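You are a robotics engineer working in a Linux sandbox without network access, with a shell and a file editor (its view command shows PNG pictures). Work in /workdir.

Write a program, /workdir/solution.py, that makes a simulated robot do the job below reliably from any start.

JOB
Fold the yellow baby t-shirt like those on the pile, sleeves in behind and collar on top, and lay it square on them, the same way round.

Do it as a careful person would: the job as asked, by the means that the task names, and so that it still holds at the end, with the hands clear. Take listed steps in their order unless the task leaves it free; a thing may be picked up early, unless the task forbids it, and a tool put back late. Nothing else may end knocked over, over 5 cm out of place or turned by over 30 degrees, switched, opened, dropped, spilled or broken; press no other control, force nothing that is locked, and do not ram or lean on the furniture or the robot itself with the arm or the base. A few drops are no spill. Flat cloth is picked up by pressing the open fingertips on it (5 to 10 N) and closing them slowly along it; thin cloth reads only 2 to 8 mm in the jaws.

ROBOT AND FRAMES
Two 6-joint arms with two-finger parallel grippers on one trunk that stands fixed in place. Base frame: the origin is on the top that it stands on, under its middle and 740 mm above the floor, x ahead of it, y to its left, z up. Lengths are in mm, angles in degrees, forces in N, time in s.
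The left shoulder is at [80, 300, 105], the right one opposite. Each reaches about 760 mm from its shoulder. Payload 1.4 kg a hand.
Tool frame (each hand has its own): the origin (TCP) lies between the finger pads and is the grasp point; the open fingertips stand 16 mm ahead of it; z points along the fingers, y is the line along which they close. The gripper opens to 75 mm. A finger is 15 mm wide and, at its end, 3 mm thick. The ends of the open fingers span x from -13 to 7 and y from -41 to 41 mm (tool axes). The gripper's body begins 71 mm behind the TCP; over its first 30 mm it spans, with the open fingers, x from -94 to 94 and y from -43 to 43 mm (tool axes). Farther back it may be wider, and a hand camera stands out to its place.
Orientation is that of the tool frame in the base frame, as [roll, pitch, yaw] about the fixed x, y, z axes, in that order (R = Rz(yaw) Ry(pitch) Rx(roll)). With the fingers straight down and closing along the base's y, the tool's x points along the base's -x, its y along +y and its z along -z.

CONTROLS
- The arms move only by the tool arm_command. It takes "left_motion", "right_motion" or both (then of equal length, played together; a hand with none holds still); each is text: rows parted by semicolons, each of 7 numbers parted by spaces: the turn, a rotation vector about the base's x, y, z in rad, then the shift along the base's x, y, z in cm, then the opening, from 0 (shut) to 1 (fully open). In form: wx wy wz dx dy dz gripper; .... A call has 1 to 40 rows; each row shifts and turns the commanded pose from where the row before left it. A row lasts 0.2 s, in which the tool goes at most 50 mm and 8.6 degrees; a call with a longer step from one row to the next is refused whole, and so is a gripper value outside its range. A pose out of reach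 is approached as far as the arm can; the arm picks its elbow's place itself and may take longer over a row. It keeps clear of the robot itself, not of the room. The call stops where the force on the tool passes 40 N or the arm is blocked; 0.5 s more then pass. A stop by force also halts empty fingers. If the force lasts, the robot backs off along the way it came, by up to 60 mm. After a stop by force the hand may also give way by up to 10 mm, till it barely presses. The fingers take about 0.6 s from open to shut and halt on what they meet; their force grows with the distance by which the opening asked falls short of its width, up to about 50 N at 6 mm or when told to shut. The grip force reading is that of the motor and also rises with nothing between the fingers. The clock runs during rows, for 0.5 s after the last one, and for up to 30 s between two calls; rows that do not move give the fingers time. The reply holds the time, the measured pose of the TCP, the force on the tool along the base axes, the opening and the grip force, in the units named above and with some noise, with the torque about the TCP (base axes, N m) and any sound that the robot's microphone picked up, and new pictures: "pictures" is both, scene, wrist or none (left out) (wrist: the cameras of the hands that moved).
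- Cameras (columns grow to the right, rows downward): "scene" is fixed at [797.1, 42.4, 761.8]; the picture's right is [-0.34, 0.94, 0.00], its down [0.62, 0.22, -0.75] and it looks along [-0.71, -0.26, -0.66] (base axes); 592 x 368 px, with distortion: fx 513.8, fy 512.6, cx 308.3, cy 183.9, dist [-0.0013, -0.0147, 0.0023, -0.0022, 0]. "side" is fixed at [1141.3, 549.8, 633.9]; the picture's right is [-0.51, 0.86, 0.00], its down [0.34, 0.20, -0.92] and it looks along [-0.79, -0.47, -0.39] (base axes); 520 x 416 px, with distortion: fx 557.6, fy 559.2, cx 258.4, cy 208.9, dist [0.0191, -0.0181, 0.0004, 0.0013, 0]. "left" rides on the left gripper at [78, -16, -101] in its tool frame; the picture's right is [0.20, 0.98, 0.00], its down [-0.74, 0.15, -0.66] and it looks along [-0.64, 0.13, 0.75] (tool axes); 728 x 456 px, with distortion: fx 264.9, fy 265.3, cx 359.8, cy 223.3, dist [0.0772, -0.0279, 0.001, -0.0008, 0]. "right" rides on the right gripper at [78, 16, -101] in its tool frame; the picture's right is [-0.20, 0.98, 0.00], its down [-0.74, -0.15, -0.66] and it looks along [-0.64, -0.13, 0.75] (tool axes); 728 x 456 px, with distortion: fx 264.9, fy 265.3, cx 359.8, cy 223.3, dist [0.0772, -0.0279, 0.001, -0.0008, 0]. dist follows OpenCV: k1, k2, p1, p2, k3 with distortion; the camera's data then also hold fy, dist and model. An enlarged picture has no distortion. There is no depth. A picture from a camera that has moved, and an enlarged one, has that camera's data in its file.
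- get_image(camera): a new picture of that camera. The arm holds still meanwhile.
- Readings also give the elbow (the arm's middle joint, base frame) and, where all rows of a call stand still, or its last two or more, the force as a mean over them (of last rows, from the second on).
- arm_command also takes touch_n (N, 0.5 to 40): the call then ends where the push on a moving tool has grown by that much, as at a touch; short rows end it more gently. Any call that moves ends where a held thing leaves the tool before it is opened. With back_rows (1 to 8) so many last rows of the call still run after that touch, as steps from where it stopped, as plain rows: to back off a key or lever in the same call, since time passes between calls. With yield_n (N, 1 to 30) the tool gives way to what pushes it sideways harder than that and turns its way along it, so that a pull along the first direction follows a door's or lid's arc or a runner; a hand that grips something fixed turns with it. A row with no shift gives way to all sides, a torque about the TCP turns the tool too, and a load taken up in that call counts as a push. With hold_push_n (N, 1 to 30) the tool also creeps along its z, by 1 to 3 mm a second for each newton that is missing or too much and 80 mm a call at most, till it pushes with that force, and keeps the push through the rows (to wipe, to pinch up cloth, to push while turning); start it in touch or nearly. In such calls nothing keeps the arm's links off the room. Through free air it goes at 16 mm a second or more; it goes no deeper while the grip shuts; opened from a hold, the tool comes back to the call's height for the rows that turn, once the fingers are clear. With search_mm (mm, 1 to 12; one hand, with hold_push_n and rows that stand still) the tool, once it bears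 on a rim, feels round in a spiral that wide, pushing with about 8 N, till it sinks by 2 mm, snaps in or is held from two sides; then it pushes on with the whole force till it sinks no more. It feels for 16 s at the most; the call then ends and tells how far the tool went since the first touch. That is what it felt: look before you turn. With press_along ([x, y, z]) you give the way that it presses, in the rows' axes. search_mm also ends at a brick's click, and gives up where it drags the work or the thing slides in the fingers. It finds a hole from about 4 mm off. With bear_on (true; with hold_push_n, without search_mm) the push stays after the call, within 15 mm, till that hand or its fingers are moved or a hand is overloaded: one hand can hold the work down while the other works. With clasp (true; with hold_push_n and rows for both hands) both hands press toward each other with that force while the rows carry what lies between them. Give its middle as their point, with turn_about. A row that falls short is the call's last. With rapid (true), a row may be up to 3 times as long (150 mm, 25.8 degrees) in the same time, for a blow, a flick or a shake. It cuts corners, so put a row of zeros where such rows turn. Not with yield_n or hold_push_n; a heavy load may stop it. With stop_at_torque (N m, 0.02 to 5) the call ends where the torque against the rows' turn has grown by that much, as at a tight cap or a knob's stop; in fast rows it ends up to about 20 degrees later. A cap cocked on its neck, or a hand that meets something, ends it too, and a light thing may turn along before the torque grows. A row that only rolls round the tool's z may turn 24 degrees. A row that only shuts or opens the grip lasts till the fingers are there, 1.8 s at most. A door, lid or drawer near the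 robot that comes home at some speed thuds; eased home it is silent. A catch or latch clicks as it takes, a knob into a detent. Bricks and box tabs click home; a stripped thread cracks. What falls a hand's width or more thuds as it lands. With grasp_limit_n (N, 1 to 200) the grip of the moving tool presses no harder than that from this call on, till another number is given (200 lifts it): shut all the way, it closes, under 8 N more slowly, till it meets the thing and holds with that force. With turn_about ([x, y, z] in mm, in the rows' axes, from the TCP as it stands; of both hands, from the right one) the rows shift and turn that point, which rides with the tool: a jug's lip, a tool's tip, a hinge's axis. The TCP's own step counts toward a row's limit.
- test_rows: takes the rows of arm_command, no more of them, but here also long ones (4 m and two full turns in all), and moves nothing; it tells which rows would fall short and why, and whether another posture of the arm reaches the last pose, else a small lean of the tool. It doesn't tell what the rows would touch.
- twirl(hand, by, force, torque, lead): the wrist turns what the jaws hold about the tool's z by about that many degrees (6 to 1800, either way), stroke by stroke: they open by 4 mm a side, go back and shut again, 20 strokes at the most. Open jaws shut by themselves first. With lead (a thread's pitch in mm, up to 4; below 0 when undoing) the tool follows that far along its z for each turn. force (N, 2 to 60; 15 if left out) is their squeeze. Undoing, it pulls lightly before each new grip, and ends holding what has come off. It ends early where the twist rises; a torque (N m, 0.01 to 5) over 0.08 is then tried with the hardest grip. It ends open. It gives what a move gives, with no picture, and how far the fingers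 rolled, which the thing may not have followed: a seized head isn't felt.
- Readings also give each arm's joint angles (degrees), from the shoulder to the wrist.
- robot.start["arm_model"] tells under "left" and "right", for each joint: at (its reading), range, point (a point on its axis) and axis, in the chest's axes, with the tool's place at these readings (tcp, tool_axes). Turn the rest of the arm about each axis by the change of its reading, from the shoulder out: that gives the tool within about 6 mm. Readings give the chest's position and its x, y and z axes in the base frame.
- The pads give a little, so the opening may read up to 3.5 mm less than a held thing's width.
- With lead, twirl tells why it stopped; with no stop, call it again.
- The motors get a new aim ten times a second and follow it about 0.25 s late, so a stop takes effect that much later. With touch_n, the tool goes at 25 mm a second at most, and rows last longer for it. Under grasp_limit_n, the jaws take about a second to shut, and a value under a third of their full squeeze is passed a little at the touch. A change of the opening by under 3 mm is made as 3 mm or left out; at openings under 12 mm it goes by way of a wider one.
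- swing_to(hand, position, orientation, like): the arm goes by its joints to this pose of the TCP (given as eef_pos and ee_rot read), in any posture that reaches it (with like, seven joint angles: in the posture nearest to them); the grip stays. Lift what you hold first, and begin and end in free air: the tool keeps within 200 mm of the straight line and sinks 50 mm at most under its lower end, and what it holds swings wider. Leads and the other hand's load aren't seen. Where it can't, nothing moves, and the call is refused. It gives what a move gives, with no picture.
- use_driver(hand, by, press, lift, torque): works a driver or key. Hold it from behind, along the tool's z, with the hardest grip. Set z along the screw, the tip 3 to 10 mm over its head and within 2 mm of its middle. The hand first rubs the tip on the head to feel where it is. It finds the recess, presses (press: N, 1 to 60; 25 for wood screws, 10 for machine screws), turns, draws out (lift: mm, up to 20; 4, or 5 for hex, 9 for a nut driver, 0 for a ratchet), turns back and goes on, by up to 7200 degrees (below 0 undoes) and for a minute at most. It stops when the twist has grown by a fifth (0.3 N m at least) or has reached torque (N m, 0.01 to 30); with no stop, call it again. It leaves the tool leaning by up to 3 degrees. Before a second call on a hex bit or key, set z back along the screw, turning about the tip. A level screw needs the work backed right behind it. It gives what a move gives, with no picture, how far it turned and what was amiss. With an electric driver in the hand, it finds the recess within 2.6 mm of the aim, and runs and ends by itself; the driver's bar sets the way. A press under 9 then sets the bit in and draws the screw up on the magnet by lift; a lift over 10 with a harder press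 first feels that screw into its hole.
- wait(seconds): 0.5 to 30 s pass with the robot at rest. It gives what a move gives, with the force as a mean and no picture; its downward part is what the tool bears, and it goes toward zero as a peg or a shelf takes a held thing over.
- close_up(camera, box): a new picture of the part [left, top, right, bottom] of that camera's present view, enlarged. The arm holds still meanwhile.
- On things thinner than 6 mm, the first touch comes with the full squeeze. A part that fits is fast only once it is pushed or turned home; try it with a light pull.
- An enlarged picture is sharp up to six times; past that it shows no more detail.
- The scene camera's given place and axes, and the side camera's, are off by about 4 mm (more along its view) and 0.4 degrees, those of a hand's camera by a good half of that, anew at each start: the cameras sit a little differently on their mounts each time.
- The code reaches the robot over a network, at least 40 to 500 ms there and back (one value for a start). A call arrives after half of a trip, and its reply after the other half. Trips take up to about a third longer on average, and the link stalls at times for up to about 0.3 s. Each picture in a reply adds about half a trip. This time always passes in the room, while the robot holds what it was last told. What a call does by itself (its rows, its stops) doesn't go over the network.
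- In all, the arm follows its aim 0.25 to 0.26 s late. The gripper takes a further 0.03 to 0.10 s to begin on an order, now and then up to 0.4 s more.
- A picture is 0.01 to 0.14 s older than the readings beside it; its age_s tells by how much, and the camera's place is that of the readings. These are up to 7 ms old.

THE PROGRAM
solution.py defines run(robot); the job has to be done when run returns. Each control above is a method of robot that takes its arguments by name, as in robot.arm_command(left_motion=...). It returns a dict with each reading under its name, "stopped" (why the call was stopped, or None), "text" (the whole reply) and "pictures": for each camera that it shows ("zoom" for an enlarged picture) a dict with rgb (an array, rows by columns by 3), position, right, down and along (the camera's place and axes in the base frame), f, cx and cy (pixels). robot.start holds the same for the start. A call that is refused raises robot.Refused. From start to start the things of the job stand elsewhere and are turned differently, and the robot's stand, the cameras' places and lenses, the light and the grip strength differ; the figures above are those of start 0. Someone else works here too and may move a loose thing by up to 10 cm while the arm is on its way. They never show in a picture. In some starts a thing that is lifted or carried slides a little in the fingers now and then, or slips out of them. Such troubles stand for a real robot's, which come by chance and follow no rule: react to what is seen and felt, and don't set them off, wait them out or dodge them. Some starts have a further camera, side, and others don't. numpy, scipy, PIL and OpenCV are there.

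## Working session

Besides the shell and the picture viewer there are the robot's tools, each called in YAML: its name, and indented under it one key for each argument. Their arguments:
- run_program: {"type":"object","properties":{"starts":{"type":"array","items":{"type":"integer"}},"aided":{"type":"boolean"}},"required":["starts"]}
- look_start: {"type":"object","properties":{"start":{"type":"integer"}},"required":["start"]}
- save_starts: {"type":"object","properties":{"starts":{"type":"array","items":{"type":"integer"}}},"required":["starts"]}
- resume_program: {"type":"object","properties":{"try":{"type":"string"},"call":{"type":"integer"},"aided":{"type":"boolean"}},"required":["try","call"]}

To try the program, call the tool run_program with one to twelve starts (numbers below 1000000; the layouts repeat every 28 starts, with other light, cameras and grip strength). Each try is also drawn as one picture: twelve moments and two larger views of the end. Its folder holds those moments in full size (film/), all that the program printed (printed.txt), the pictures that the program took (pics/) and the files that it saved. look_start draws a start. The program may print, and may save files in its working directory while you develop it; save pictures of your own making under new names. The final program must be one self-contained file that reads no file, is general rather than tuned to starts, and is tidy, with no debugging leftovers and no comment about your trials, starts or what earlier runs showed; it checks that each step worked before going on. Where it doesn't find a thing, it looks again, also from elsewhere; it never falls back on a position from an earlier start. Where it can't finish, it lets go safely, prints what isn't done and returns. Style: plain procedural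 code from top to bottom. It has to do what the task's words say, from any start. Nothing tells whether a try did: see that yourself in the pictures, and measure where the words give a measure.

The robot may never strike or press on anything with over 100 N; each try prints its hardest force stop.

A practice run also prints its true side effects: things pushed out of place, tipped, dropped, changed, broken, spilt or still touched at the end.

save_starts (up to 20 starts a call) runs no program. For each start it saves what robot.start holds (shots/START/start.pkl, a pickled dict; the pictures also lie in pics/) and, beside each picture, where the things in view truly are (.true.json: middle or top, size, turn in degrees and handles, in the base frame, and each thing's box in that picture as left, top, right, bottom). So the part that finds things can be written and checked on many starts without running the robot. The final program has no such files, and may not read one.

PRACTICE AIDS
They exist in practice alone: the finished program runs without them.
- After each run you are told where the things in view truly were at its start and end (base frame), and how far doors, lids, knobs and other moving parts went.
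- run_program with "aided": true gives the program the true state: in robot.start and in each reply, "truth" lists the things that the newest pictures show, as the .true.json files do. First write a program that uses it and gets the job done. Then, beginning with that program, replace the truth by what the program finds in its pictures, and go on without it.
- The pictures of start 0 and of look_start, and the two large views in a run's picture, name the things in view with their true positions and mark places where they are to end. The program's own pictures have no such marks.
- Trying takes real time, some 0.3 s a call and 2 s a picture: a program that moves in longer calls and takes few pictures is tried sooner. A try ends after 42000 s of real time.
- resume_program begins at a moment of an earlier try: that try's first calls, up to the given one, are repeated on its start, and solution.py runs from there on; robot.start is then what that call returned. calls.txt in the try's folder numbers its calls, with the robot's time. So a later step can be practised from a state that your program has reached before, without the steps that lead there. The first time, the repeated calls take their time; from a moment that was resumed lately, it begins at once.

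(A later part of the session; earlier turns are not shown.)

View /workdir/view/m0.png

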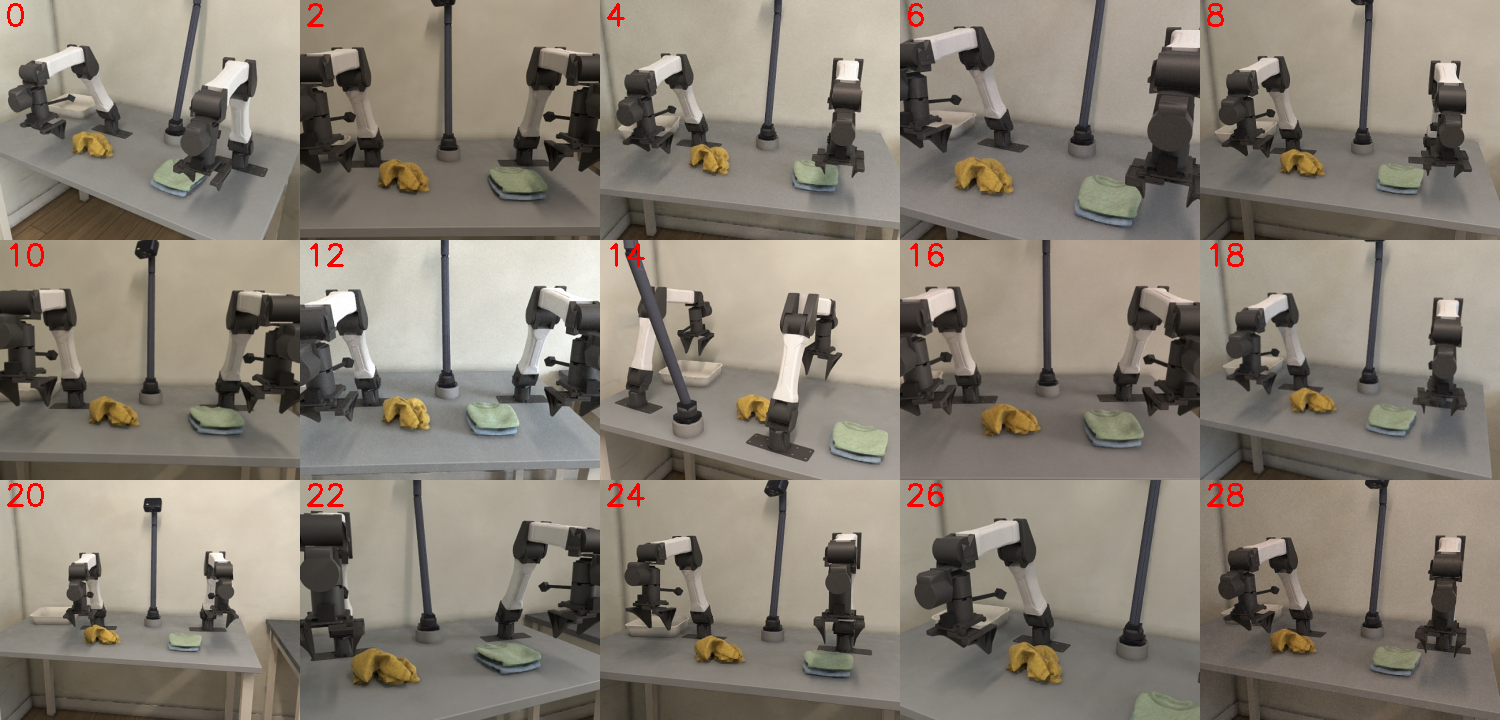

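```bash
cd /workdir; mkdir -p src; cat > src/lib0.py <<'E'
import time, pickle
import numpy as np, cv2
from scipy.spatial.transform import Rotation as Rot
np.set_printoptions(precision=1, suppress=True, linewidth=160)
DOWN = np.diag([-1.0, 1.0, -1.0])
S = {}
def rot(axis, deg):
    return Rot.from_euler(axis, deg, degrees=True).as_matrix()
def aim(yaw=0, tilt=0, roll=0):
    return rot('z', yaw) @ rot('y', -tilt) @ DOWN @ rot('z', -roll)
def pose(h):
    r = S['last']
    return np.array(r[h + '_eef_pos']), Rot.from_euler('xyz', r[h + '_ee_rot'], degrees=True).as_matrix()
def begin(robot):
    S['robot'] = robot; S['last'] = robot.start; S['n'] = 0
    S['grip'] = {h: 1.0 if robot.start[h+'_width']>20 else 0.0 for h in ('left', 'right')}
def show(tag, r, hands=('left','right')):
    print(tag, 't', r['time_s'], r['stopped'], ' | '.join('%s %s %s F%s w%s g%s' % (h[0], r[h+'_eef_pos'], r[h+'_ee_rot'], r[h+'_wrist_force'], r[h+'_width'], r[h+'_grip_force']) for h in hands), 'real %.1f' % (time.time()-S.setdefault('t0',time.time())))
    if 'truth' in r:
        for t in r['truth']:
            if isinstance(t, dict) and t['name']=='baby t-shirt': print('    ', {k:v for k,v in t.items() if k not in('name','box')})
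def move(left=None, right=None, speed=45, hold=0, tag='', **kw):
    goals = {h: g for h, g in (('left', left), ('right', right)) if g is not None}
    n = 1; d = {}
    for h, g in goals.items():
        p, R = pose(h)
        dp = np.array(g[0], float) - p
        dr = Rot.from_matrix(g[1] @ R.T).as_rotvec()
        d[h] = dp, dr
        if len(g) > 2: S['grip'][h] = g[2]
        n = max(n, int(np.ceil(np.linalg.norm(dp) / speed)), int(np.ceil(np.linalg.norm(dr) / 0.145)))
    args = {}
    for h, (dp, dr) in d.items():
        rows = [list(dr / n) + list(dp / n / 10) + [S['grip'][h]]] * n + [[0] * 6 + [S['grip'][h]]] * hold
        args[h + '_motion'] = '; '.join(' '.join('%.4f' % v for v in r) for r in rows)
    r = S['robot'].arm_command(**args, **kw)
    S['last'] = r
    show(tag, r, list(goals))
    return r
def rows(tag='', **kw):
    a = {}
    for h in ('left','right'):
        if h in kw:
            rr = kw.pop(h); S['grip'][h] = rr[-1][6]
            a[h+'_motion'] = '; '.join(' '.join('%.4f' % v for v in r) for r in rr)
    r = S['robot'].arm_command(**a, **kw); S['last'] = r
    show(tag, r, [k[:-7] for k in a]); return r
E
cat > src/e1.py <<'E'
def run(robot):
    begin(robot)
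    print(robot.start.keys()); print(robot.start.get('truth'))
    r = rows(tag='zero', right=[[0,0,0,0,0,0,1]], left=[[0,0,0,0,0,0,1]])
    r = rows(tag='zero', right=[[0,0,0,0,0,0,1]], left=[[0,0,0,0,0,0,1]])
    r = rows(tag='zero', right=[[0,0,0,0,0,0,1]], left=[[0,0,0,0,0,0,1]])
    print(r['text'])
    r = move(left=([240,170,150],aim(-30,0)), right=([230,-270,160],aim(0,0)), pictures='both', tag='view')
    print({k:{a:b for a,b in v.items() if a!='rgb'} for k,v in r['pictures'].items()})
    r = robot.close_up(camera='right', box=[200,0,520,200]); print(r['text']); print({k:{a:(b if a!='rgb' else b.shape) for a,b in v.items()} for k,v in r['pictures'].items()})
    r = robot.close_up(camera='left', box=[200,0,520,200])
    r = robot.get_image(camera='side'); show('side', S['last'])
    r = move(right=([250,-260,110],aim(0,0)), tag='above')
    r = move(right=([250,-260,40],aim(0,0)), tag='down', pictures='wrist', speed=20)
    r = rows(tag='shut', right=[[0,0,0,0,0,0,0]]*5, pictures='wrist')
    r = move(right=([330,-200,200],aim(20,20)), left=([250,300,200],aim(-60,40)), tag='lift')
    r = move(right=([370,-100,450],aim(30,80)), left=([300,200,250],aim(-70,60)), tag='lift', pictures='both')
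    r = robot.get_image(camera='side')
    r = robot.wait(seconds=2); show('wait', r)
    r = robot.get_image(camera='side')
E
cat src/lib0.py src/e1.py > solution.py
```

```text
(no output)
```

run_program:
  starts: [0]
  aided: true

```text
start 0: the program ran to its end; ended at 24 s after 15 calls; force stops 0; side effects: wr tee is still touched; picture: runs/004_start0/film.png
truly, at the start (base frame, mm): baby t-shirt middle [244.0, -260.0, 28.0], its own corners (two of the hem, then the upper outer ends) [[265.0, -237.0, 1.0], [231.0, -218.0, 1.0], [189.0, -289.0, 1.0], [299.0, -176.0, 24.0]], the middle of its top edge [310.0, -307.0, 8.0], 25% lying open; folded baby t-shirt middle [265.0, 149.0, 30.0], turned 90.0 degrees; folded baby t-shirt middle [269.0, 146.0, 10.0], turned 87.0 degrees
truly, at the end (base frame, mm): baby t-shirt middle [404.0, -100.0, 372.0], its own corners (two of the hem, then the upper outer ends) [[438.0, -97.0, 282.0], [412.0, -16.0, 233.0], [434.0, -149.0, 257.0], [399.0, -32.0, 411.0]], the middle of its top edge [422.0, -62.0, 440.0], 14% lying open; folded baby t-shirt middle [265.0, 149.0, 30.0], turned 90.0 degrees; folded baby t-shirt middle [269.0, 146.0, 10.0], turned 87.0 degrees
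 88.0, 'own_corners': [[265.0, -237.0, 1.0], [231.0, -218.0, 1.0], [189.0, -289.0, 1.0], [299.0, -176.0, 24.0]], 'lies_open': 0.25, 'neck': [310.0, -307.0, 8.0]}
down t 10.3 None r [248.7, -260.4, 39.2] [-179.7, -0.4, 179.5] F[-0.7, -0.7, 2.1] w74.9 g0.1 real 20.9
     {'centre': [248.0, -259.0, 20.0], 'corners': [[237.0, -159.0, 2.0], [136.0, -313.0, 2.0], [294.0, -325.0, 26.0], [305.0, -164.0, 18.0]], 'top_z': 67.0, 'own_corners': [[264.0, -237.0, 1.0], [231.0, -218.0, 1.0], [189.0, -289.0, 1.0], [311.0, -175.0, 17.0]], 'lies_open': 0.26, 'neck': [310.0, -305.0, 9.0]}
shut t 14.1 None r [252.9, -259.8, 37.1] [-179.9, 0.9, 179.6] F[2.4, -0.7, 0.2] w7.3 g29.8 real 63.5
     {'centre': [251.0, -259.0, 20.0], 'corners': [[246.0, -157.0, 2.0], [136.0, -313.0, 2.0], [238.0, -335.0, 28.0], [339.0, -247.0, 17.0]], 'top_z': 68.0, 'own_corners': [[263.0, -239.0, 2.0], [231.0, -218.0, 1.0], [189.0, -289.0, 1.0], [304.0, -190.0, 32.0]], 'lies_open': 0.25, 'neck': [317.0, -299.0, 8.0]}
lift t 16.4 None l [250.8, 306.6, 194.6] [-179.3, 37.4, 124.2] F[-1.5, -1.2, -2.4] w74.9 g0.0 | r [334.2, -197.9, 198.4] [179.7, 21.0, -161.7] F[-0.7, -1.0, -2.1] w7.3 g29.3 real 93.2
     {'centre': [363.0, -200.0, 115.0], 'corners': [[372.0, -115.0, 42.0], [278.0, -253.0, 48.0], [356.0, -271.0, 2.0], [439.0, -165.0, 133.0]], 'top_z': 234.0, 'own_corners': [[407.0, -191.0, 24.0], [337.0, -177.0, 2.0], [373.0, -227.0, 1.0], [370.0, -138.0, 138.0]], 'lies_open': 0.16, 'neck': [404.0, -164.0, 157.0]}
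lift t 19.1 None l [299.6, 196.9, 251.1] [176.4, 61.2, 104.1] F[-1.5, 0.4, -1.6] w74.9 g0.0 | r [364.3, -104.4, 443.8] [-176.5, 77.4, -146.4] F[2.1, 0.0, 2.4] w7.3 g30.1 real 128.7
     {'centre': [406.0, -99.0, 371.0], 'corners': [[401.0, -5.0, 247.0], [349.0, -120.0, 450.0], [403.0, -185.0, 266.0], [455.0, -49.0, 291.0]], 'top_z': 499.0, 'own_corners': [[443.0, -93.0, 282.0], [409.0, -14.0, 231.0], [442.0, -147.0, 257.0], [399.0, -31.0, 410.0]], 'lies_open': 0.14, 'neck': [420.0, -58.0, 439.0]}
wait t 23.2 None l [299.8, 196.7, 251.3] [176.4, 61.3, 104.0] F[-1.5, -0.7, -0.5] w74.9 g0.0 | r [365.0, -104.5, 445.4] [-175.8, 77.9, -145.9] F[1.2, 0.9, 2.9] w7.3 g29.6 real 182.1
     {'centre': [404.0, -100.0, 372.0], 'corners': [[404.0, -6.0, 249.0], [349.0, -120.0, 451.0], [394.0, -181.0, 273.0], [448.0, -36.0, 288.0]], 'top_z': 501.0, 'own_corners': [[438.0, -97.0, 282.0], [412.0, -16.0, 233.0], [434.0, -149.0, 257.0], [399.0, -32.0, 411.0]], 'lies_open': 0.14, 'neck': [422.0, -62.0, 440.0]}
```

```bash
cd /workdir; ls runs/004_start0 runs/004_start0/pics; cat runs/004_start0/calls.txt | cut -c1-200; cut -c1-330 runs/004_start0/printed.txt | grep -v "^     {" | head -60
```

```text
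runs/004_start0:
calls.txt
film
film.png
pics
printed.txt
solution.py

runs/004_start0/pics:
000_left.json
000_left.png
000_right.json
000_right.png
000_scene.json
000_scene.png
000_side.json
000_side.png
004_left.json
004_left.png
004_right.json
004_right.png
004_scene.json
004_scene.png
005_zoom.json
005_zoom.png
006_zoom.json
006_zoom.png
007_side.json
007_side.png
009_right.json
009_right.png
011_right.json
011_right.png
014_left.json
014_left.png
014_right.json
014_right.png
014_scene.json
014_scene.png
015_side.json
015_side.png
017_side.json
017_side.png
1 0.9 s arm_command
2 2.0 s arm_command
3 3.1 s arm_command
4 5.0 s arm_command
5 5.9 s close_up
6 6.5 s close_up
7 7.1 s get_image
8 8.5 s arm_command
9 10.3 s arm_command
10 14.1 s arm_command
11 16.4 s arm_command
12 19.1 s arm_command
13 20.0 s get_image
14 23.2 s wait
15 23.6 s get_image
dict_keys(['stopped', 'text', 'time_s', 'left_eef_pos', 'left_ee_rot', 'left_wrist_force', 'left_torque', 'left_width', 'left_grip_force', 'left_joint angles', 'left_elbow', 'right_eef_pos', 'right_ee_rot', 'right_wrist_force', 'right_torque', 'right_width', 'right_grip_force', 'right_joint angles', 'right_elbow', 'chest positio
[{'name': 'baby t-shirt', 'centre': [244.0, -260.0, 28.0], 'corners': [[237.0, -159.0, 2.0], [136.0, -314.0, 2.0], [283.0, -335.0, 29.0], [295.0, -165.0, 24.0]], 'top_z': 88.0, 'own_corners': [[265.0, -237.0, 1.0], [231.0, -218.0, 1.0], [189.0, -289.0, 1.0], [299.0, -176.0, 24.0]], 'lies_open': 0.25, 'neck': [310.0, -307.0, 8.0]
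zero t 0.9 None l [399.6, 296.3, 124.3] [-179.5, 0.5, -179.5] F[0.1, 0.7, 0.8] w74.9 g0.1 | r [399.6, -295.7, 130.9] [179.4, 0.5, 179.5] F[-0.1, 0.2, -0.3] w74.9 g0.1 real -0.0
zero t 2.0 None l [399.6, 296.3, 124.3] [-179.5, 0.5, -179.5] F[0.0, 0.6, -0.2] w74.9 g0.1 | r [399.6, -295.7, 130.9] [179.4, 0.5, 179.5] F[0.2, -0.4, -0.6] w74.9 g0.3 real 0.9
zero t 3.1 None l [399.6, 296.3, 124.3] [-179.5, 0.5, -179.5] F[0.4, -0.2, -1.0] w74.9 g0.1 | r [399.6, -295.7, 130.9] [179.4, 0.5, 179.5] F[0.1, 0.1, -0.2] w74.9 g0.0 real 1.8
time_s: 3.1
left_eef_pos: [399.6, 296.3, 124.3]
left_ee_rot: [-179.5, 0.5, -179.5]
left_wrist_force: [0.4, -0.2, -1.0]
left_mean force: [-0.19, 0.09, 0.51]
left_torque: [-0.01, 0.0, -0.03]
left_width: 74.9
left_grip_force: 0.1
left_joint angles: [0.3, 24.7, 0.0, 74.5, 80.3, 89.5, 0.8]
left_elbow: [190.0, 299.2, 345.0]
right_eef_pos: [399.6, -295.7, 130.9]
right_ee_rot: [179.4, 0.5, 179.5]
right_wrist_force: [0.1, 0.1, -0.2]
right_mean force: [0.3, 0.05, 0.16]
right_torque: [-0.03, 0.01, -0.01]
right_width: 74.9
right_grip_force: 0.0
right_joint angles: [0.3, 24.8, 0.0, 72.9, 81.8, 89.4, 0.8]
right_elbow: [191.0, -299.1, 345.0]
left joints allow a turn about the tool's z of: [120.0, -120.0]
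right joints allow a turn about the tool's z of: [120.0, -120.0]
chest position: [-0.1, 0.0, 105.0]
chest axes: [[1.0, 0.0, 0.0], [0.0, 1.0, 0.0], [0.0, 0.0, 1.0]]
view t 5.0 None l [241.8, 170.5, 150.1] [-179.6, 0.7, 149.3] F[2.1, -1.2, 1.1] w74.9 g0.1 | r [233.1, -268.1, 159.3] [179.4, 0.4, -179.1] F[1.3, -1.0, 1.3] w74.9 g0.0 real 5.5
{'scene': {'position': array([797.1,  42.4, 761.8]), 'right': array([-0.3,  0.9,  0. ]), 'down': array([ 0.6,  0.2, -0.8]), 'along': array([-0.7, -0.3, -0.7]), 'f': 513.8, 'cx': 308.3, 'cy': 183.9, 'fy': 512.6, 'dist': array([-0., -0.,  0., -0.,  0.]), 'model': 'radial', 'age_s': 0.078}, 'right': {'position': array([ 154.1, -254
2.33 times; it has an f, cx and cy of its own
{'zoom': {'position': array([ 153.3, -253.4,  259.1]), 'right': array([0.2, 1. , 0. ]), 'down': array([ 0.7, -0.1,  0.7]), 'along': array([ 0.6, -0.1, -0.8]), 'f': 617.0, 'cx': 362.9, 'cy': 503.8, 'age_s': 0.102, 'rgb': (453, 728, 3)}}
side t 5.0 None l [241.8, 170.5, 150.1] [-179.6, 0.7, 149.3] F[2.1, -1.2, 1.1] w74.9 g0.1 | r [233.1, -268.1, 159.3] [179.4, 0.4, -179.1] F[1.3, -1.0, 1.3] w74.9 g0.0 real 9.6
above t 8.5 None r [242.8, -261.6, 113.5] [-179.8, -1.5, 179.8] F[0.2, -0.4, 0.4] w74.9 g0.0 real 12.0
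down t 10.3 None r [248.7, -260.4, 39.2] [-179.7, -0.4, 179.5] F[-0.7, -0.7, 2.1] w74.9 g0.1 real 20.9
shut t 14.1 None r [252.9, -259.8, 37.1] [-179.9, 0.9, 179.6] F[2.4, -0.7, 0.2] w7.3 g29.8 real 63.5
lift t 16.4 None l [250.8, 306.6, 194.6] [-179.3, 37.4, 124.2] F[-1.5, -1.2, -2.4] w74.9 g0.0 | r [334.2, -197.9, 198.4] [179.7, 21.0, -161.7] F[-0.7, -1.0, -2.1] w7.3 g29.3 real 93.2
lift t 19.1 None l [299.6, 196.9, 251.1] [176.4, 61.2, 104.1] F[-1.5, 0.4, -1.6] w74.9 g0.0 | r [364.3, -104.4, 443.8] [-176.5, 77.4, -146.4] F[2.1, 0.0, 2.4] w7.3 g30.1 real 128.7
wait t 23.2 None l [299.8, 196.7, 251.3] [176.4, 61.3, 104.0] F[-1.5, -0.7, -0.5] w74.9 g0.0 | r [365.0, -104.5, 445.4] [-175.8, 77.9, -145.9] F[1.2, 0.9, 2.9] w7.3 g29.6 real 182.1
```

View /workdir/runs/004_start0/film.png

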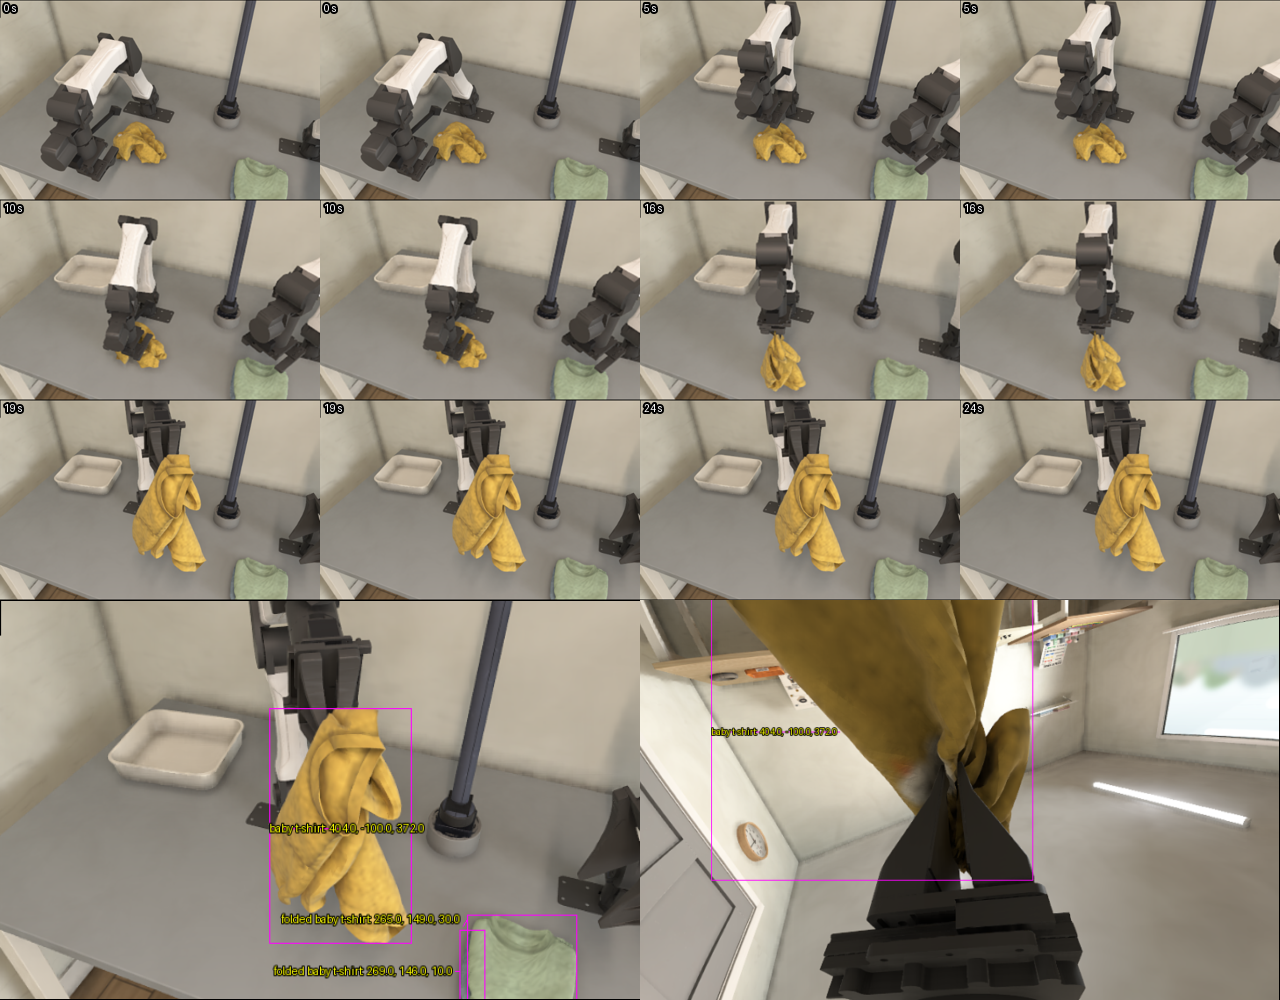

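```bash
cd /workdir; cat > tools/mont.py <<'E'
import sys, cv2, numpy as np, os
# mont.py out cols width files...
out, cols, w = sys.argv[1], int(sys.argv[2]), int(sys.argv[3])
ims=[]
for f in sys.argv[4:]:
    im=cv2.imread(f)
    if im is None: print('missing',f); continue
    h=int(im.shape[0]*w/im.shape[1]); im=cv2.resize(im,(w,h),interpolation=cv2.INTER_AREA)
    p=f.split('/'); t=(p[1].split('start')[-1]+':' if len(p)>2 else '')+p[-1][:-4]
    cv2.putText(im,t,(3,14),0,0.45,(0,0,0),3); cv2.putText(im,t,(3,14),0,0.45,(255,255,255),1)
    ims.append(im)
rows=[]
for i in range(0,len(ims),cols):
    r=ims[i:i+cols]; H=max(a.shape[0] for a in r)
    r=[np.pad(a,((0,H-a.shape[0]),(0,0),(0,0))) for a in r]+[np.zeros((H,w,3),np.uint8)]*(cols-len(r))
    rows.append(np.hstack(r))
cv2.imwrite(out,np.vstack(rows))
E
P=runs/004_start0/pics; python3 tools/mont.py view/a.png 2 700 $P/004_right.png $P/004_left.png $P/005_zoom.png $P/006_zoom.png $P/014_left.png $P/017_side.png
```

```text
(no output)
```

View /workdir/view/a.png

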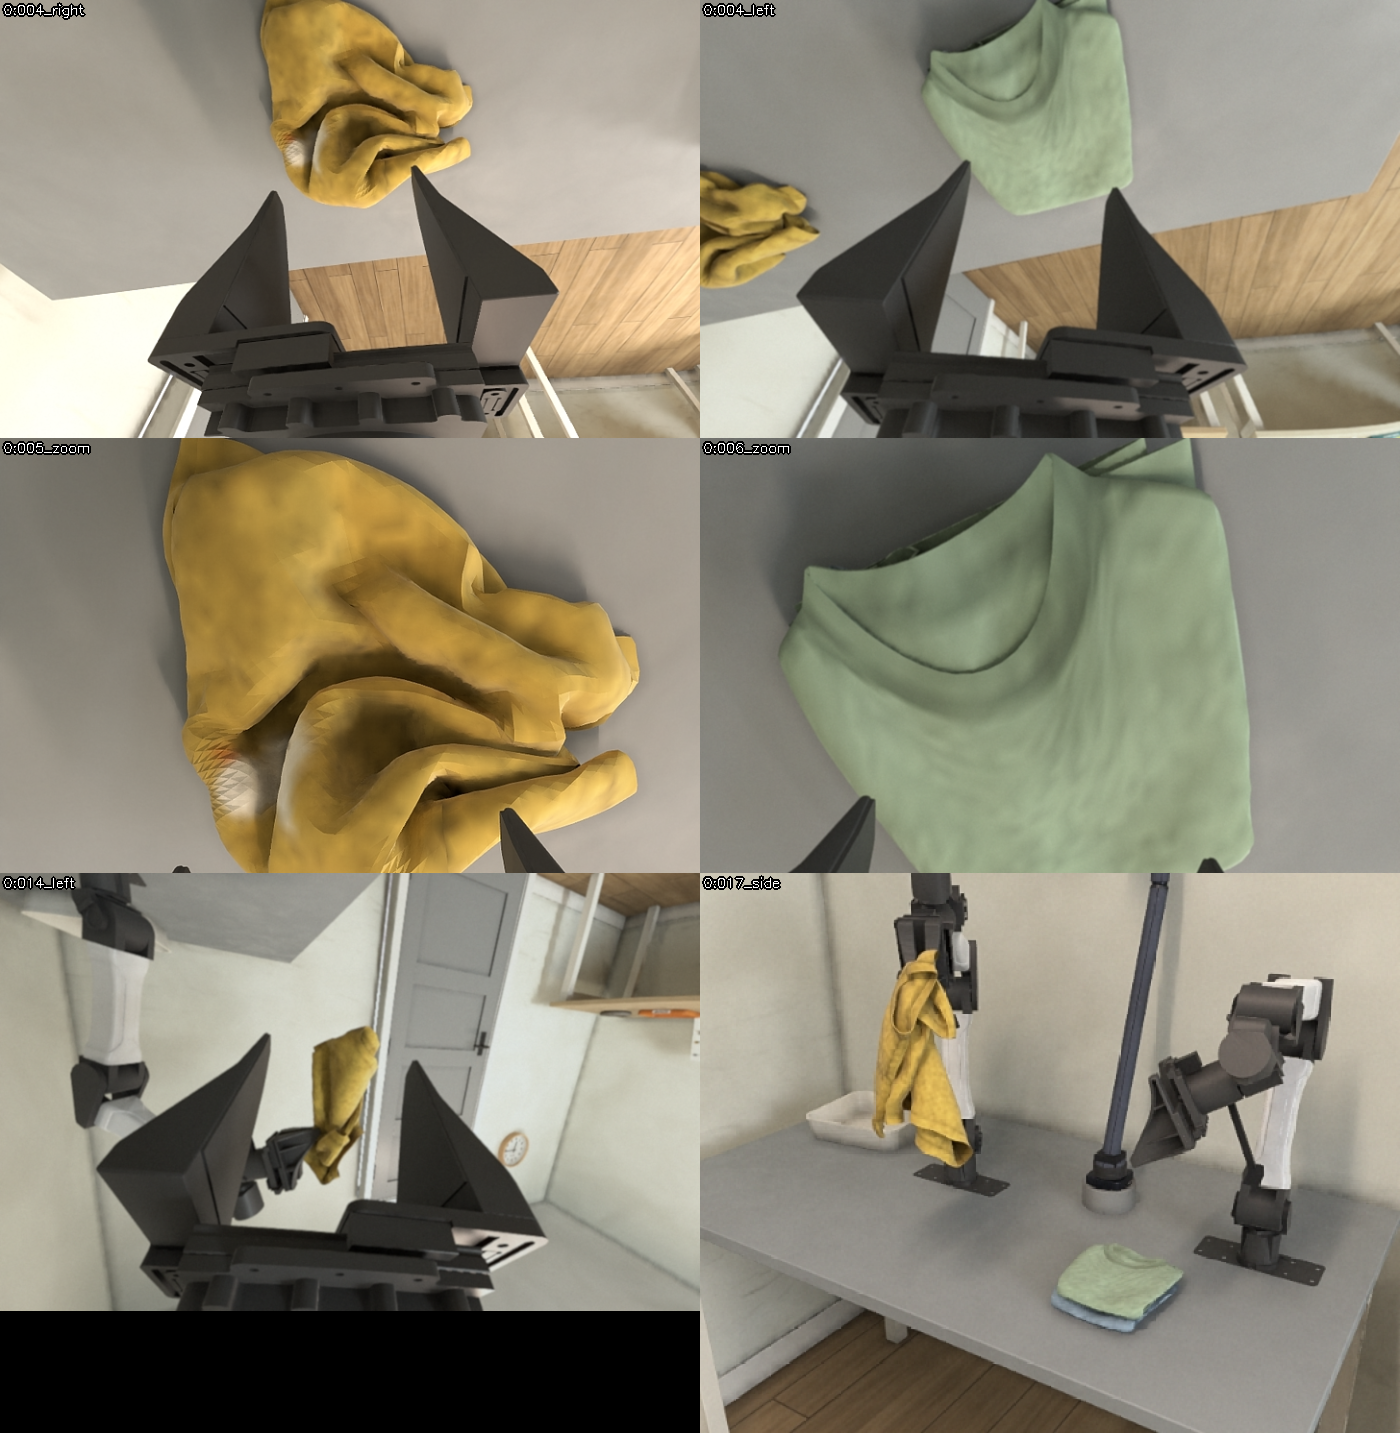

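```bash
cd /workdir
cat > tools/cam.py <<'E'
import json, cv2, numpy as np
def load(f):
    c=json.load(open(f[:-4]+'.json')); c={k:(np.array(v) if isinstance(v,list) else v) for k,v in c.items()}
    c['rgb']=cv2.imread(f)[:,:,::-1].copy(); return c
def axes(c):
    A=np.array([c['right'],c['down'],c['along']],float); u,_,v=np.linalg.svd(A); return u@v
def project(c,P):
    q=(np.asarray(P,float)-c['position'])@axes(c).T
    z=q[...,2]; zz=np.maximum(z,1e-3); x=q[...,0]/zz; y=q[...,1]/zz
    k1,k2,p1,p2,_=c.get('dist',np.zeros(5)); r2=x*x+y*y
    bad=(z<=1)|(r2>3.0); s=1+k1*r2+k2*r2*r2
    u=c['f']*(x*s+2*p1*x*y+p2*(r2+2*x*x))+c['cx']; v=c.get('fy',c['f'])*(y*s+p1*(r2+2*y*y)+2*p2*x*y)+c['cy']
    return np.stack([np.where(bad,-1e4,u),np.where(bad,-1e4,v)],-1)
def rays(c,uv):
    K=np.array([[c['f'],0,c['cx']],[0,c.get('fy',c['f']),c['cy']],[0,0,1.]])
    n=cv2.undistortPointsIter(np.asarray(uv,float).reshape(-1,1,2),K,np.asarray(c.get('dist',np.zeros(5)),float),None,None,(3,30,1e-9)).reshape(-1,2)
    d=np.c_[n,np.ones(len(n))]@axes(c); return d/np.linalg.norm(d,axis=1,keepdims=True)
def ortho(c,z=0,x0=-50,x1=550,y0=-500,y1=400,res=1.5,grid=True):
    X,Y=np.meshgrid(np.arange(x1,x0,-res),np.arange(y1,y0,-res),indexing='ij')
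    uv=project(c,np.stack([X,Y,X*0+z],-1)).astype(np.float32)
    im=cv2.remap(c['rgb'],uv[...,0],uv[...,1],cv2.INTER_LINEAR)
    if grid:
        for x in range(int(np.ceil(x0/100))*100,x1,100):
            r=int((x1-x)/res); im[min(r,len(im)-1),::3]=(255,0,0); cv2.putText(im,str(x),(0,r),0,0.35,(255,0,0),1)
        for y in range(int(np.ceil(y0/100))*100,y1,100):
            r=int((y1-y)/res); im[::3,min(r,im.shape[1]-1)]=(255,0,0); cv2.putText(im,str(y),(r,10),0,0.35,(255,0,0),1)
    return im
E
cat > /tmp/a.py <<'E'
import sys; sys.path.insert(0,'tools')
from cam import *
P='runs/004_start0/pics/'
ims=[ortho(load(P+f+'.png'),z=z) for f,z in [('004_right',0),('004_left',0),('004_scene',0),('007_side',0),('000_right',0),('000_left',0)]]
cv2.imwrite('view/a.png',np.vstack([np.hstack(ims[i:i+2]) for i in (0,2,4)])[:,:,::-1])
E
python3 /tmp/a.py
```

```text
(no output)
```

View /workdir/view/a.png

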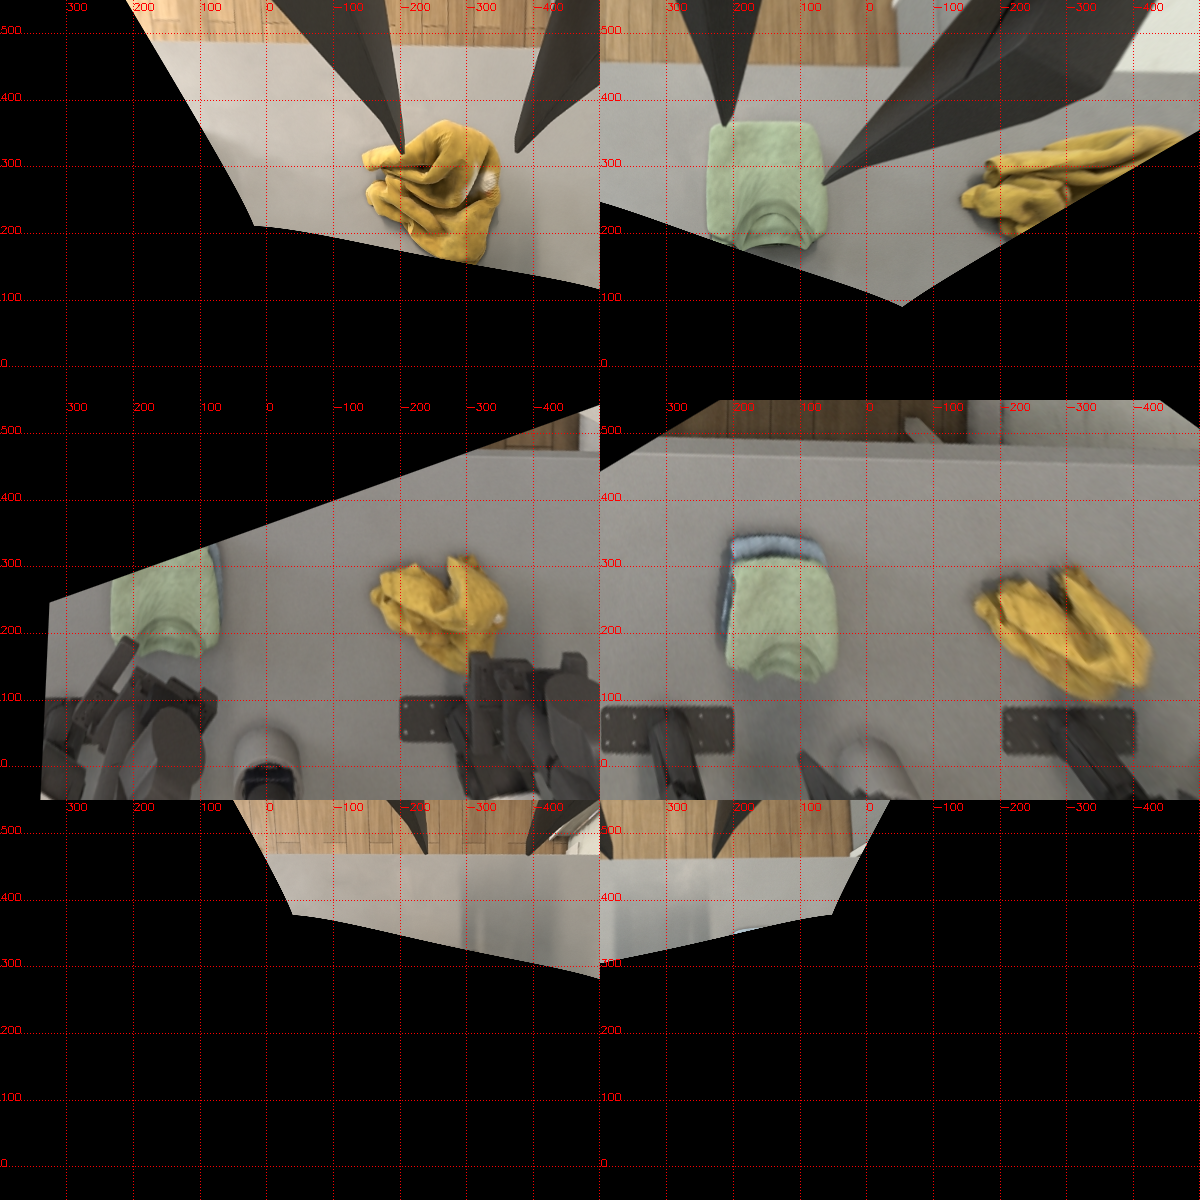

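```bash
cd /workdir; cat > src/kin.py <<'E'
"""Folds the yellow baby t-shirt and lays it on the pile."""
import cv2
import numpy as np
from scipy import ndimage
from scipy.optimize import least_squares, minimize
from scipy.spatial.transform import Rotation

HANDS = ("left", "right")
SIDE = {"left": 1.0, "right": -1.0}
OTHER = {"left": "right", "right": "left"}
TIP = 16.0  # the fingertips stand this far ahead of the TCP
UP = np.array([0.0, 0.0, 1.0])
state = {}


class Failed(Exception):
    """A step could not be done."""


# ---------------------------------------------------------------- geometry

def rot(axis, degrees):
    return Rotation.from_euler(axis, degrees, degrees=True).as_matrix()


def unit(v):
    v = np.asarray(v, float)
    return v / max(np.linalg.norm(v), 1e-9)


def heading(v):
    return float(np.degrees(np.arctan2(v[1], v[0])))


def toward(degrees):
    return np.array([np.cos(np.radians(degrees)), np.sin(np.radians(degrees))])


def wrap(degrees):
    return (degrees + 180.0) % 360.0 - 180.0


def at(xy, z):
    return np.array([xy[0], xy[1], z], float)


def turn_between(a, b):
    return Rotation.from_matrix(b @ a.T).as_rotvec()


# ---------------------------------------------------------------- the arms

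UPPER_ARM, FOREARM, WRIST, HAND = 264.0, 252.2, 73.3, np.array([42.5, 0.0, 167.2])
JOINT_LOW = np.array([-145.0, -85.0, 8.0, -72.0, -85.0, -115.0])
JOINT_HIGH = np.array([145.0, 115.0, 158.0, 99.5, 85.0, 115.0])


def arm_base(hand):
    return np.array([60.0, 300.0 * SIDE[hand]])


def bearing(hand, point):
    return heading(np.asarray(point)[:2] - arm_base(hand))


def tool_axes(yaw, lean=0.0, lean_to=None):
    """Fingers down with the camera side turned by yaw, then leant so that they point toward lean_to."""
    way = yaw if lean_to is None else lean_to
    return rot("z", way) @ rot("y", -lean) @ rot("z", yaw - way) @ np.diag([-1.0, 1.0, -1.0])


def joints_for(hand, p, axes):
    """Joint angles (between the links) of a pose, and their least margin to the limits in degrees."""
    c = np.asarray(p, float) - axes @ HAND - at(arm_base(hand), 105.0)
    azimuth = heading(c)
    local = rot("z", -azimuth) @ axes
    sideways = np.degrees(np.arcsin(np.clip(local[1, 2], -1, 1)))
    pitch = np.degrees(np.arctan2(local[0, 2], local[2, 2])) % 360.0
    roll = heading((rot("x", sideways) @ rot("y", -pitch) @ local)[:, 0])
    r = np.hypot(c[0], c[1]) - 20.0 - WRIST * np.sin(np.radians(pitch))
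    z = c[2] - WRIST * np.cos(np.radians(pitch))
    span = np.hypot(r, z)
    bend = np.arccos(np.clip((span ** 2 - UPPER_ARM ** 2 - FOREARM ** 2) / (2 * UPPER_ARM * FOREARM), -1, 1))
    shoulder = np.degrees(np.arctan2(r, z) - np.arctan2(FOREARM * np.sin(bend), UPPER_ARM + FOREARM * np.cos(bend)))
    bend = np.degrees(bend)
    q = np.array([azimuth, shoulder, bend, pitch - shoulder - bend, sideways, roll])
    margin = min((q - JOINT_LOW).min(), (JOINT_HIGH - q).min())
    return q, min(margin, UPPER_ARM + FOREARM - 8.0 - span)


def arm_points(hand, q):
    """Shoulder, elbow, wrist, hand's root and TCP, and the tool's axes, at these joint angles."""
    plane = rot("z", q[0])
    points = [at(arm_base(hand), 105.0) + plane[:, 0] * 20.0]
    for length, pitch in zip((UPPER_ARM, FOREARM, WRIST), np.cumsum(q[1:4])):
        points.append(points[-1] + length * (plane @ rot("y", pitch))[:, 2])
    axes = plane @ rot("y", q[1:4].sum()) @ rot("x", -q[4]) @ rot("z", q[5])
    return np.array(points + [points[-1] + axes @ HAND]), axes


def reachable_axes(hand, p, yaw=None, least_lean=0.0, margin=4.0):
    """The most upright way to hold the tool at p; it leans away from the arm's base where it must."""
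    way = bearing(hand, p)
    best = (-1e9, None)
    for lean in np.arange(least_lean, 131.0, 3.0):
        axes = tool_axes(way if yaw is None else yaw, lean, way)
        room = joints_for(hand, p, axes)[1]
        if room >= margin:
            return axes
        best = max(best, (room, axes), key=lambda b: b[0])
    return best[1]

E
cat > /tmp/a.py <<'E'
import sys; sys.path.insert(0,'src')
from kin import *
np.set_printoptions(precision=1,suppress=True)
R=Rotation.from_euler('xyz',[-179.5,0.5,-179.4],degrees=True).as_matrix()
q,m=joints_for('left',[399.6,296.5,124.3],R); print(q,m); print(arm_points('left',q)[0], Rotation.from_matrix(arm_points('left',q)[1]).as_euler('xyz',degrees=True))
R=tool_axes(30,50,-20); q,m=joints_for('right',[300,-100,300],R); P,A=arm_points('right',q); print(q,m,P[-1],abs(A-R).max())
for z in (10,100,200,300,400,500,600,650):
    print(z,[int(round(np.degrees(np.arccos(-reachable_axes('left',[x,y,z])[2,2])))) for x,y in [(200,300),(300,300),(300,100),(300,0),(300,-100),(300,-200),(300,-300),(450,0),(450,-100),(450,-200),(150,-100),(150,-250)]])
E
python3 /tmp/a.py
```

```text
[-0.2 24.3 61.3 93.9 -0.5 -0.8] 5.573771524461577
[[ 80.  299.9 105. ]
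 [188.5 299.5 345.7]
 [440.  298.4 365.2]
 [440.6 298.4 291.9]
 [399.6 296.5 124.3]] [-179.5    0.5 -179.4]
[ 61.2  13.7  42.8 113.2 -49.2  26.5] -13.683803292965464 [ 300. -100.  300.] 2.220446049250313e-16
10 [0, 0, 0, 0, 3, 24, 45, 9, 24, 42, 0, 24]
100 [0, 0, 0, 0, 12, 30, 51, 18, 33, 48, 3, 33]
200 [24, 15, 15, 18, 27, 45, 63, 33, 45, 60, 21, 45]
300 [48, 36, 33, 36, 45, 60, 75, 48, 60, 75, 39, 60]
400 [66, 57, 54, 57, 66, 78, 93, 69, 78, 90, 60, 78]
500 [66, 75, 75, 81, 87, 99, 123, 90, 99, 117, 81, 99]
600 [66, 99, 99, 102, 111, 126, 129, 114, 126, 129, 105, 126]
650 [75, 111, 111, 114, 123, 129, 129, 129, 129, 129, 117, 129]
```

```bash
cd /workdir; cat > src/mot.py <<'E'

def reading(hand):
    last = state["last"]
    return (np.array(last[hand + "_eef_pos"], float),
            Rotation.from_euler("xyz", last[hand + "_ee_rot"], degrees=True).as_matrix())


def width(hand):
    return state["last"][hand + "_width"]


def begin(robot):
    state.clear()
    state.update(robot=robot, last=robot.start)
    state["aim"] = {hand: reading(hand) for hand in HANDS}
    state["grip"] = {hand: 1.0 if width(hand) > 20 else 0.0 for hand in HANDS}


def send(rows, **options):
    """Plays rows of (turn, shift in mm, opening) and keeps track of the commanded poses."""
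    text = {hand + "_motion": "; ".join(" ".join("%.4f" % v for v in [*turn, *(shift / 10.0), grip])
                                        for turn, shift, grip in steps) for hand, steps in rows.items()}
    reply = state["robot"].arm_command(**text, **options)
    state["last"] = reply
    for hand, steps in rows.items():
        p, axes = state["aim"][hand]
        for turn, shift, grip in steps:
            p, axes = p + shift, Rotation.from_rotvec(turn).as_matrix() @ axes
        state["grip"][hand] = steps[-1][2]
        seen = reading(hand)
        lost = np.linalg.norm(seen[0] - p) > 30.0 or reply["stopped"] or "hold_push_n" in options
        state["aim"][hand] = seen if lost else (p, axes)
    log(rows, options, reply)
    return reply


def move(paths, speed=48.0, rest=0, pictures="none", **options):
    """Takes each hand through its poses (position, axes[, opening]); both reach their n-th pose together."""
    rapid = speed > 50.0
    turn_step = 0.145 * (speed / 50.0 if rapid else 1.0)
    now = {hand: (*state["aim"][hand], state["grip"][hand]) for hand in paths}
    rows = {hand: [] for hand in paths}
    for i in range(max(len(path) for path in paths.values())):
        legs = {}
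        for hand, path in paths.items():
            goal = tuple(path[min(i, len(path) - 1)])
            goal = (np.array(goal[0], float), goal[1], goal[2] if len(goal) > 2 else now[hand][2])
            legs[hand] = (turn_between(now[hand][1], goal[1]), goal[0] - now[hand][0], goal[2])
            now[hand] = goal
        count = max(max(np.linalg.norm(turn) / turn_step, np.linalg.norm(shift) / speed) for turn, shift, _ in legs.values())
        count = max(1, int(np.ceil(count - 1e-6)))
        for hand, (turn, shift, grip) in legs.items():
            rows[hand] += [(turn / count, shift / count, grip)] * count
    for hand in paths:
        rows[hand] += [(np.zeros(3), np.zeros(3), now[hand][2])] * rest
    total = len(next(iter(rows.values())))
    if rapid:
        options["rapid"] = True
    for first in range(0, total, 40):
        reply = send({hand: steps[first:first + 40] for hand, steps in rows.items()},
                     pictures=pictures if first + 40 >= total else "none", **options)
        if reply["stopped"]:
            break
    return reply


def set_grip(hands, opening, **options):
    return move({hand: [(*state["aim"][hand], opening)] for hand in hands}, **options)


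def picture(camera):
    return state["robot"].get_image(camera=camera)["pictures"][camera]

E
cat > src/dbg.py <<'E'

import time
np.set_printoptions(precision=1, suppress=True, linewidth=200)
T0 = time.time()
def log(rows, options, r):
    s = ' | '.join('%s %s err%s F%s w%.1f' % (h[0], np.round(reading(h)[0]).astype(int), np.round(reading(h)[0] - state['aim'][h][0]).astype(int), np.round(r[h + '_wrist_force']).astype(int), width(h)) for h in rows)
    extra = [l for l in r['text'].split('\n') if not l.startswith(('left', 'right', 'chest', 'time_s', 'pictures', 'truth'))]
    print('  t%.1f real%.0f n%d %s %s %s %s' % (r['time_s'], time.time() - T0, len(next(iter(rows.values()))), s, {k: v for k, v in options.items() if k != 'pictures'} or '', r['stopped'] or '', ' '.join(extra)[:200]))
    note(r)
def note(r):
    for t in r.get('truth', []) or []:
        if t['name'] == 'baby t-shirt': state['truth'] = t
def truth(cam='scene', tag=''):
    for c in (cam, 'side', 'scene'):
        r = state['robot'].get_image(camera=c)
        state['truth'] = None; note(r)
        if state['truth']: break
    t = state['truth']
    print('TRUTH', tag, 't%.1f' % r['time_s'], {k: (np.round(v).astype(int).tolist() if isinstance(v, list) else v) for k, v in t.items() if k in ('own_corners', 'neck', 'lies_open', 'top_z', 'centre')})
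    return t
E
cat > src/e2.py <<'E'
def air_grab(hand, idx, lean=75):
    t = truth('side', 'before air grab'); c = np.array(t['own_corners'][idx])
    inward = unit(np.array(t['centre']) - c)
    g = c + inward * 12
    way = bearing(hand, g); A = tool_axes(way, lean)
    move({hand: [(g - 110 * A[:, 2], A, 1.0)]}, speed=90, pictures='wrist')
    t = truth('side', 'near'); c = np.array(t['own_corners'][idx]); g = c + inward * 12
    move({hand: [(g, A, 1.0), (g, A, 0.0)]}, pictures='wrist')

def run(robot):
    begin(robot); note(robot.start)
    print('epoch', time.time())
    t = truth()
    c = np.array(t['centre'])
    A = tool_axes(bearing('right', c))
    move({'right': [(at(c, 130), A, 1.0), (at(c, 35), A, 1.0), (at(c, 35), A, 0.0)]})
    top = np.array([330, -100, 480.]); 
    move({'right': [(at(c, 150), A), (top, reachable_axes('right', top))], 'left': [([300, 200, 200], tool_axes(-30, 40)), ([250, 130, 230], tool_axes(-50, 70))]}, rest=2)
    t = truth('side', 'hang1'); i = int(np.argmin([p[2] for p in t['own_corners'][:2]]))
    air_grab('left', i)
    p, A = state['aim']['right']
    move({'right': [(p, A, 1.0), (p - 100 * A[:, 2], A), ([250, -250, 400], tool_axes(30, 75))]}, speed=70)
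    top = np.array([330, -60, 560.])
    move({'left': [(top, reachable_axes('left', top))]}, rest=3, pictures='both')
    picture('right')
    air_grab('right', 1 - i)
    t = truth('side', 'both')
    W = 220; yc = -110
    def pair(x, z, w=W, lean=None):
        out = {}
        for h in HANDS:
            p = np.array([x, yc + SIDE[h] * w / 2, z])
            out[h] = (p, reachable_axes(h, p, least_lean=20))
        return out
    def seq(*ps): return {h: [p[h] for p in ps] for h in HANDS}
    move(seq(pair(330, 450, 200)), pictures='scene')
    t = truth('side', 'w200')
    move(seq(pair(330, 450, 240)))
    t = truth('side', 'w240')
    if t['own_corners'] and robot.start['pictures']['scene']['position'][1] > 0:
        move(seq(pair(470, 400, 240), pair(430, 280, 240), pair(320, 140, 240), pair(170, 35, 240)))
    else:
        move(seq(pair(200, 420, 240), pair(200, 300, 240), pair(300, 140, 240), pair(450, 35, 240)))
    set_grip(HANDS, 1.0)
    move({h: [(state['aim'][h][0] + [0, 0, 100], state['aim'][h][1]), ([200, SIDE[h] * 330 , 200], tool_axes(-SIDE[h] * 60, 25, 0))] for h in HANDS}, speed=80, pictures='both')
    truth('side', 'laid')
    print('epoch', time.time())
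E
cat src/kin.py src/mot.py src/dbg.py src/e2.py > solution.py; python3 -c "import solution"
```

```text
(no output)
```

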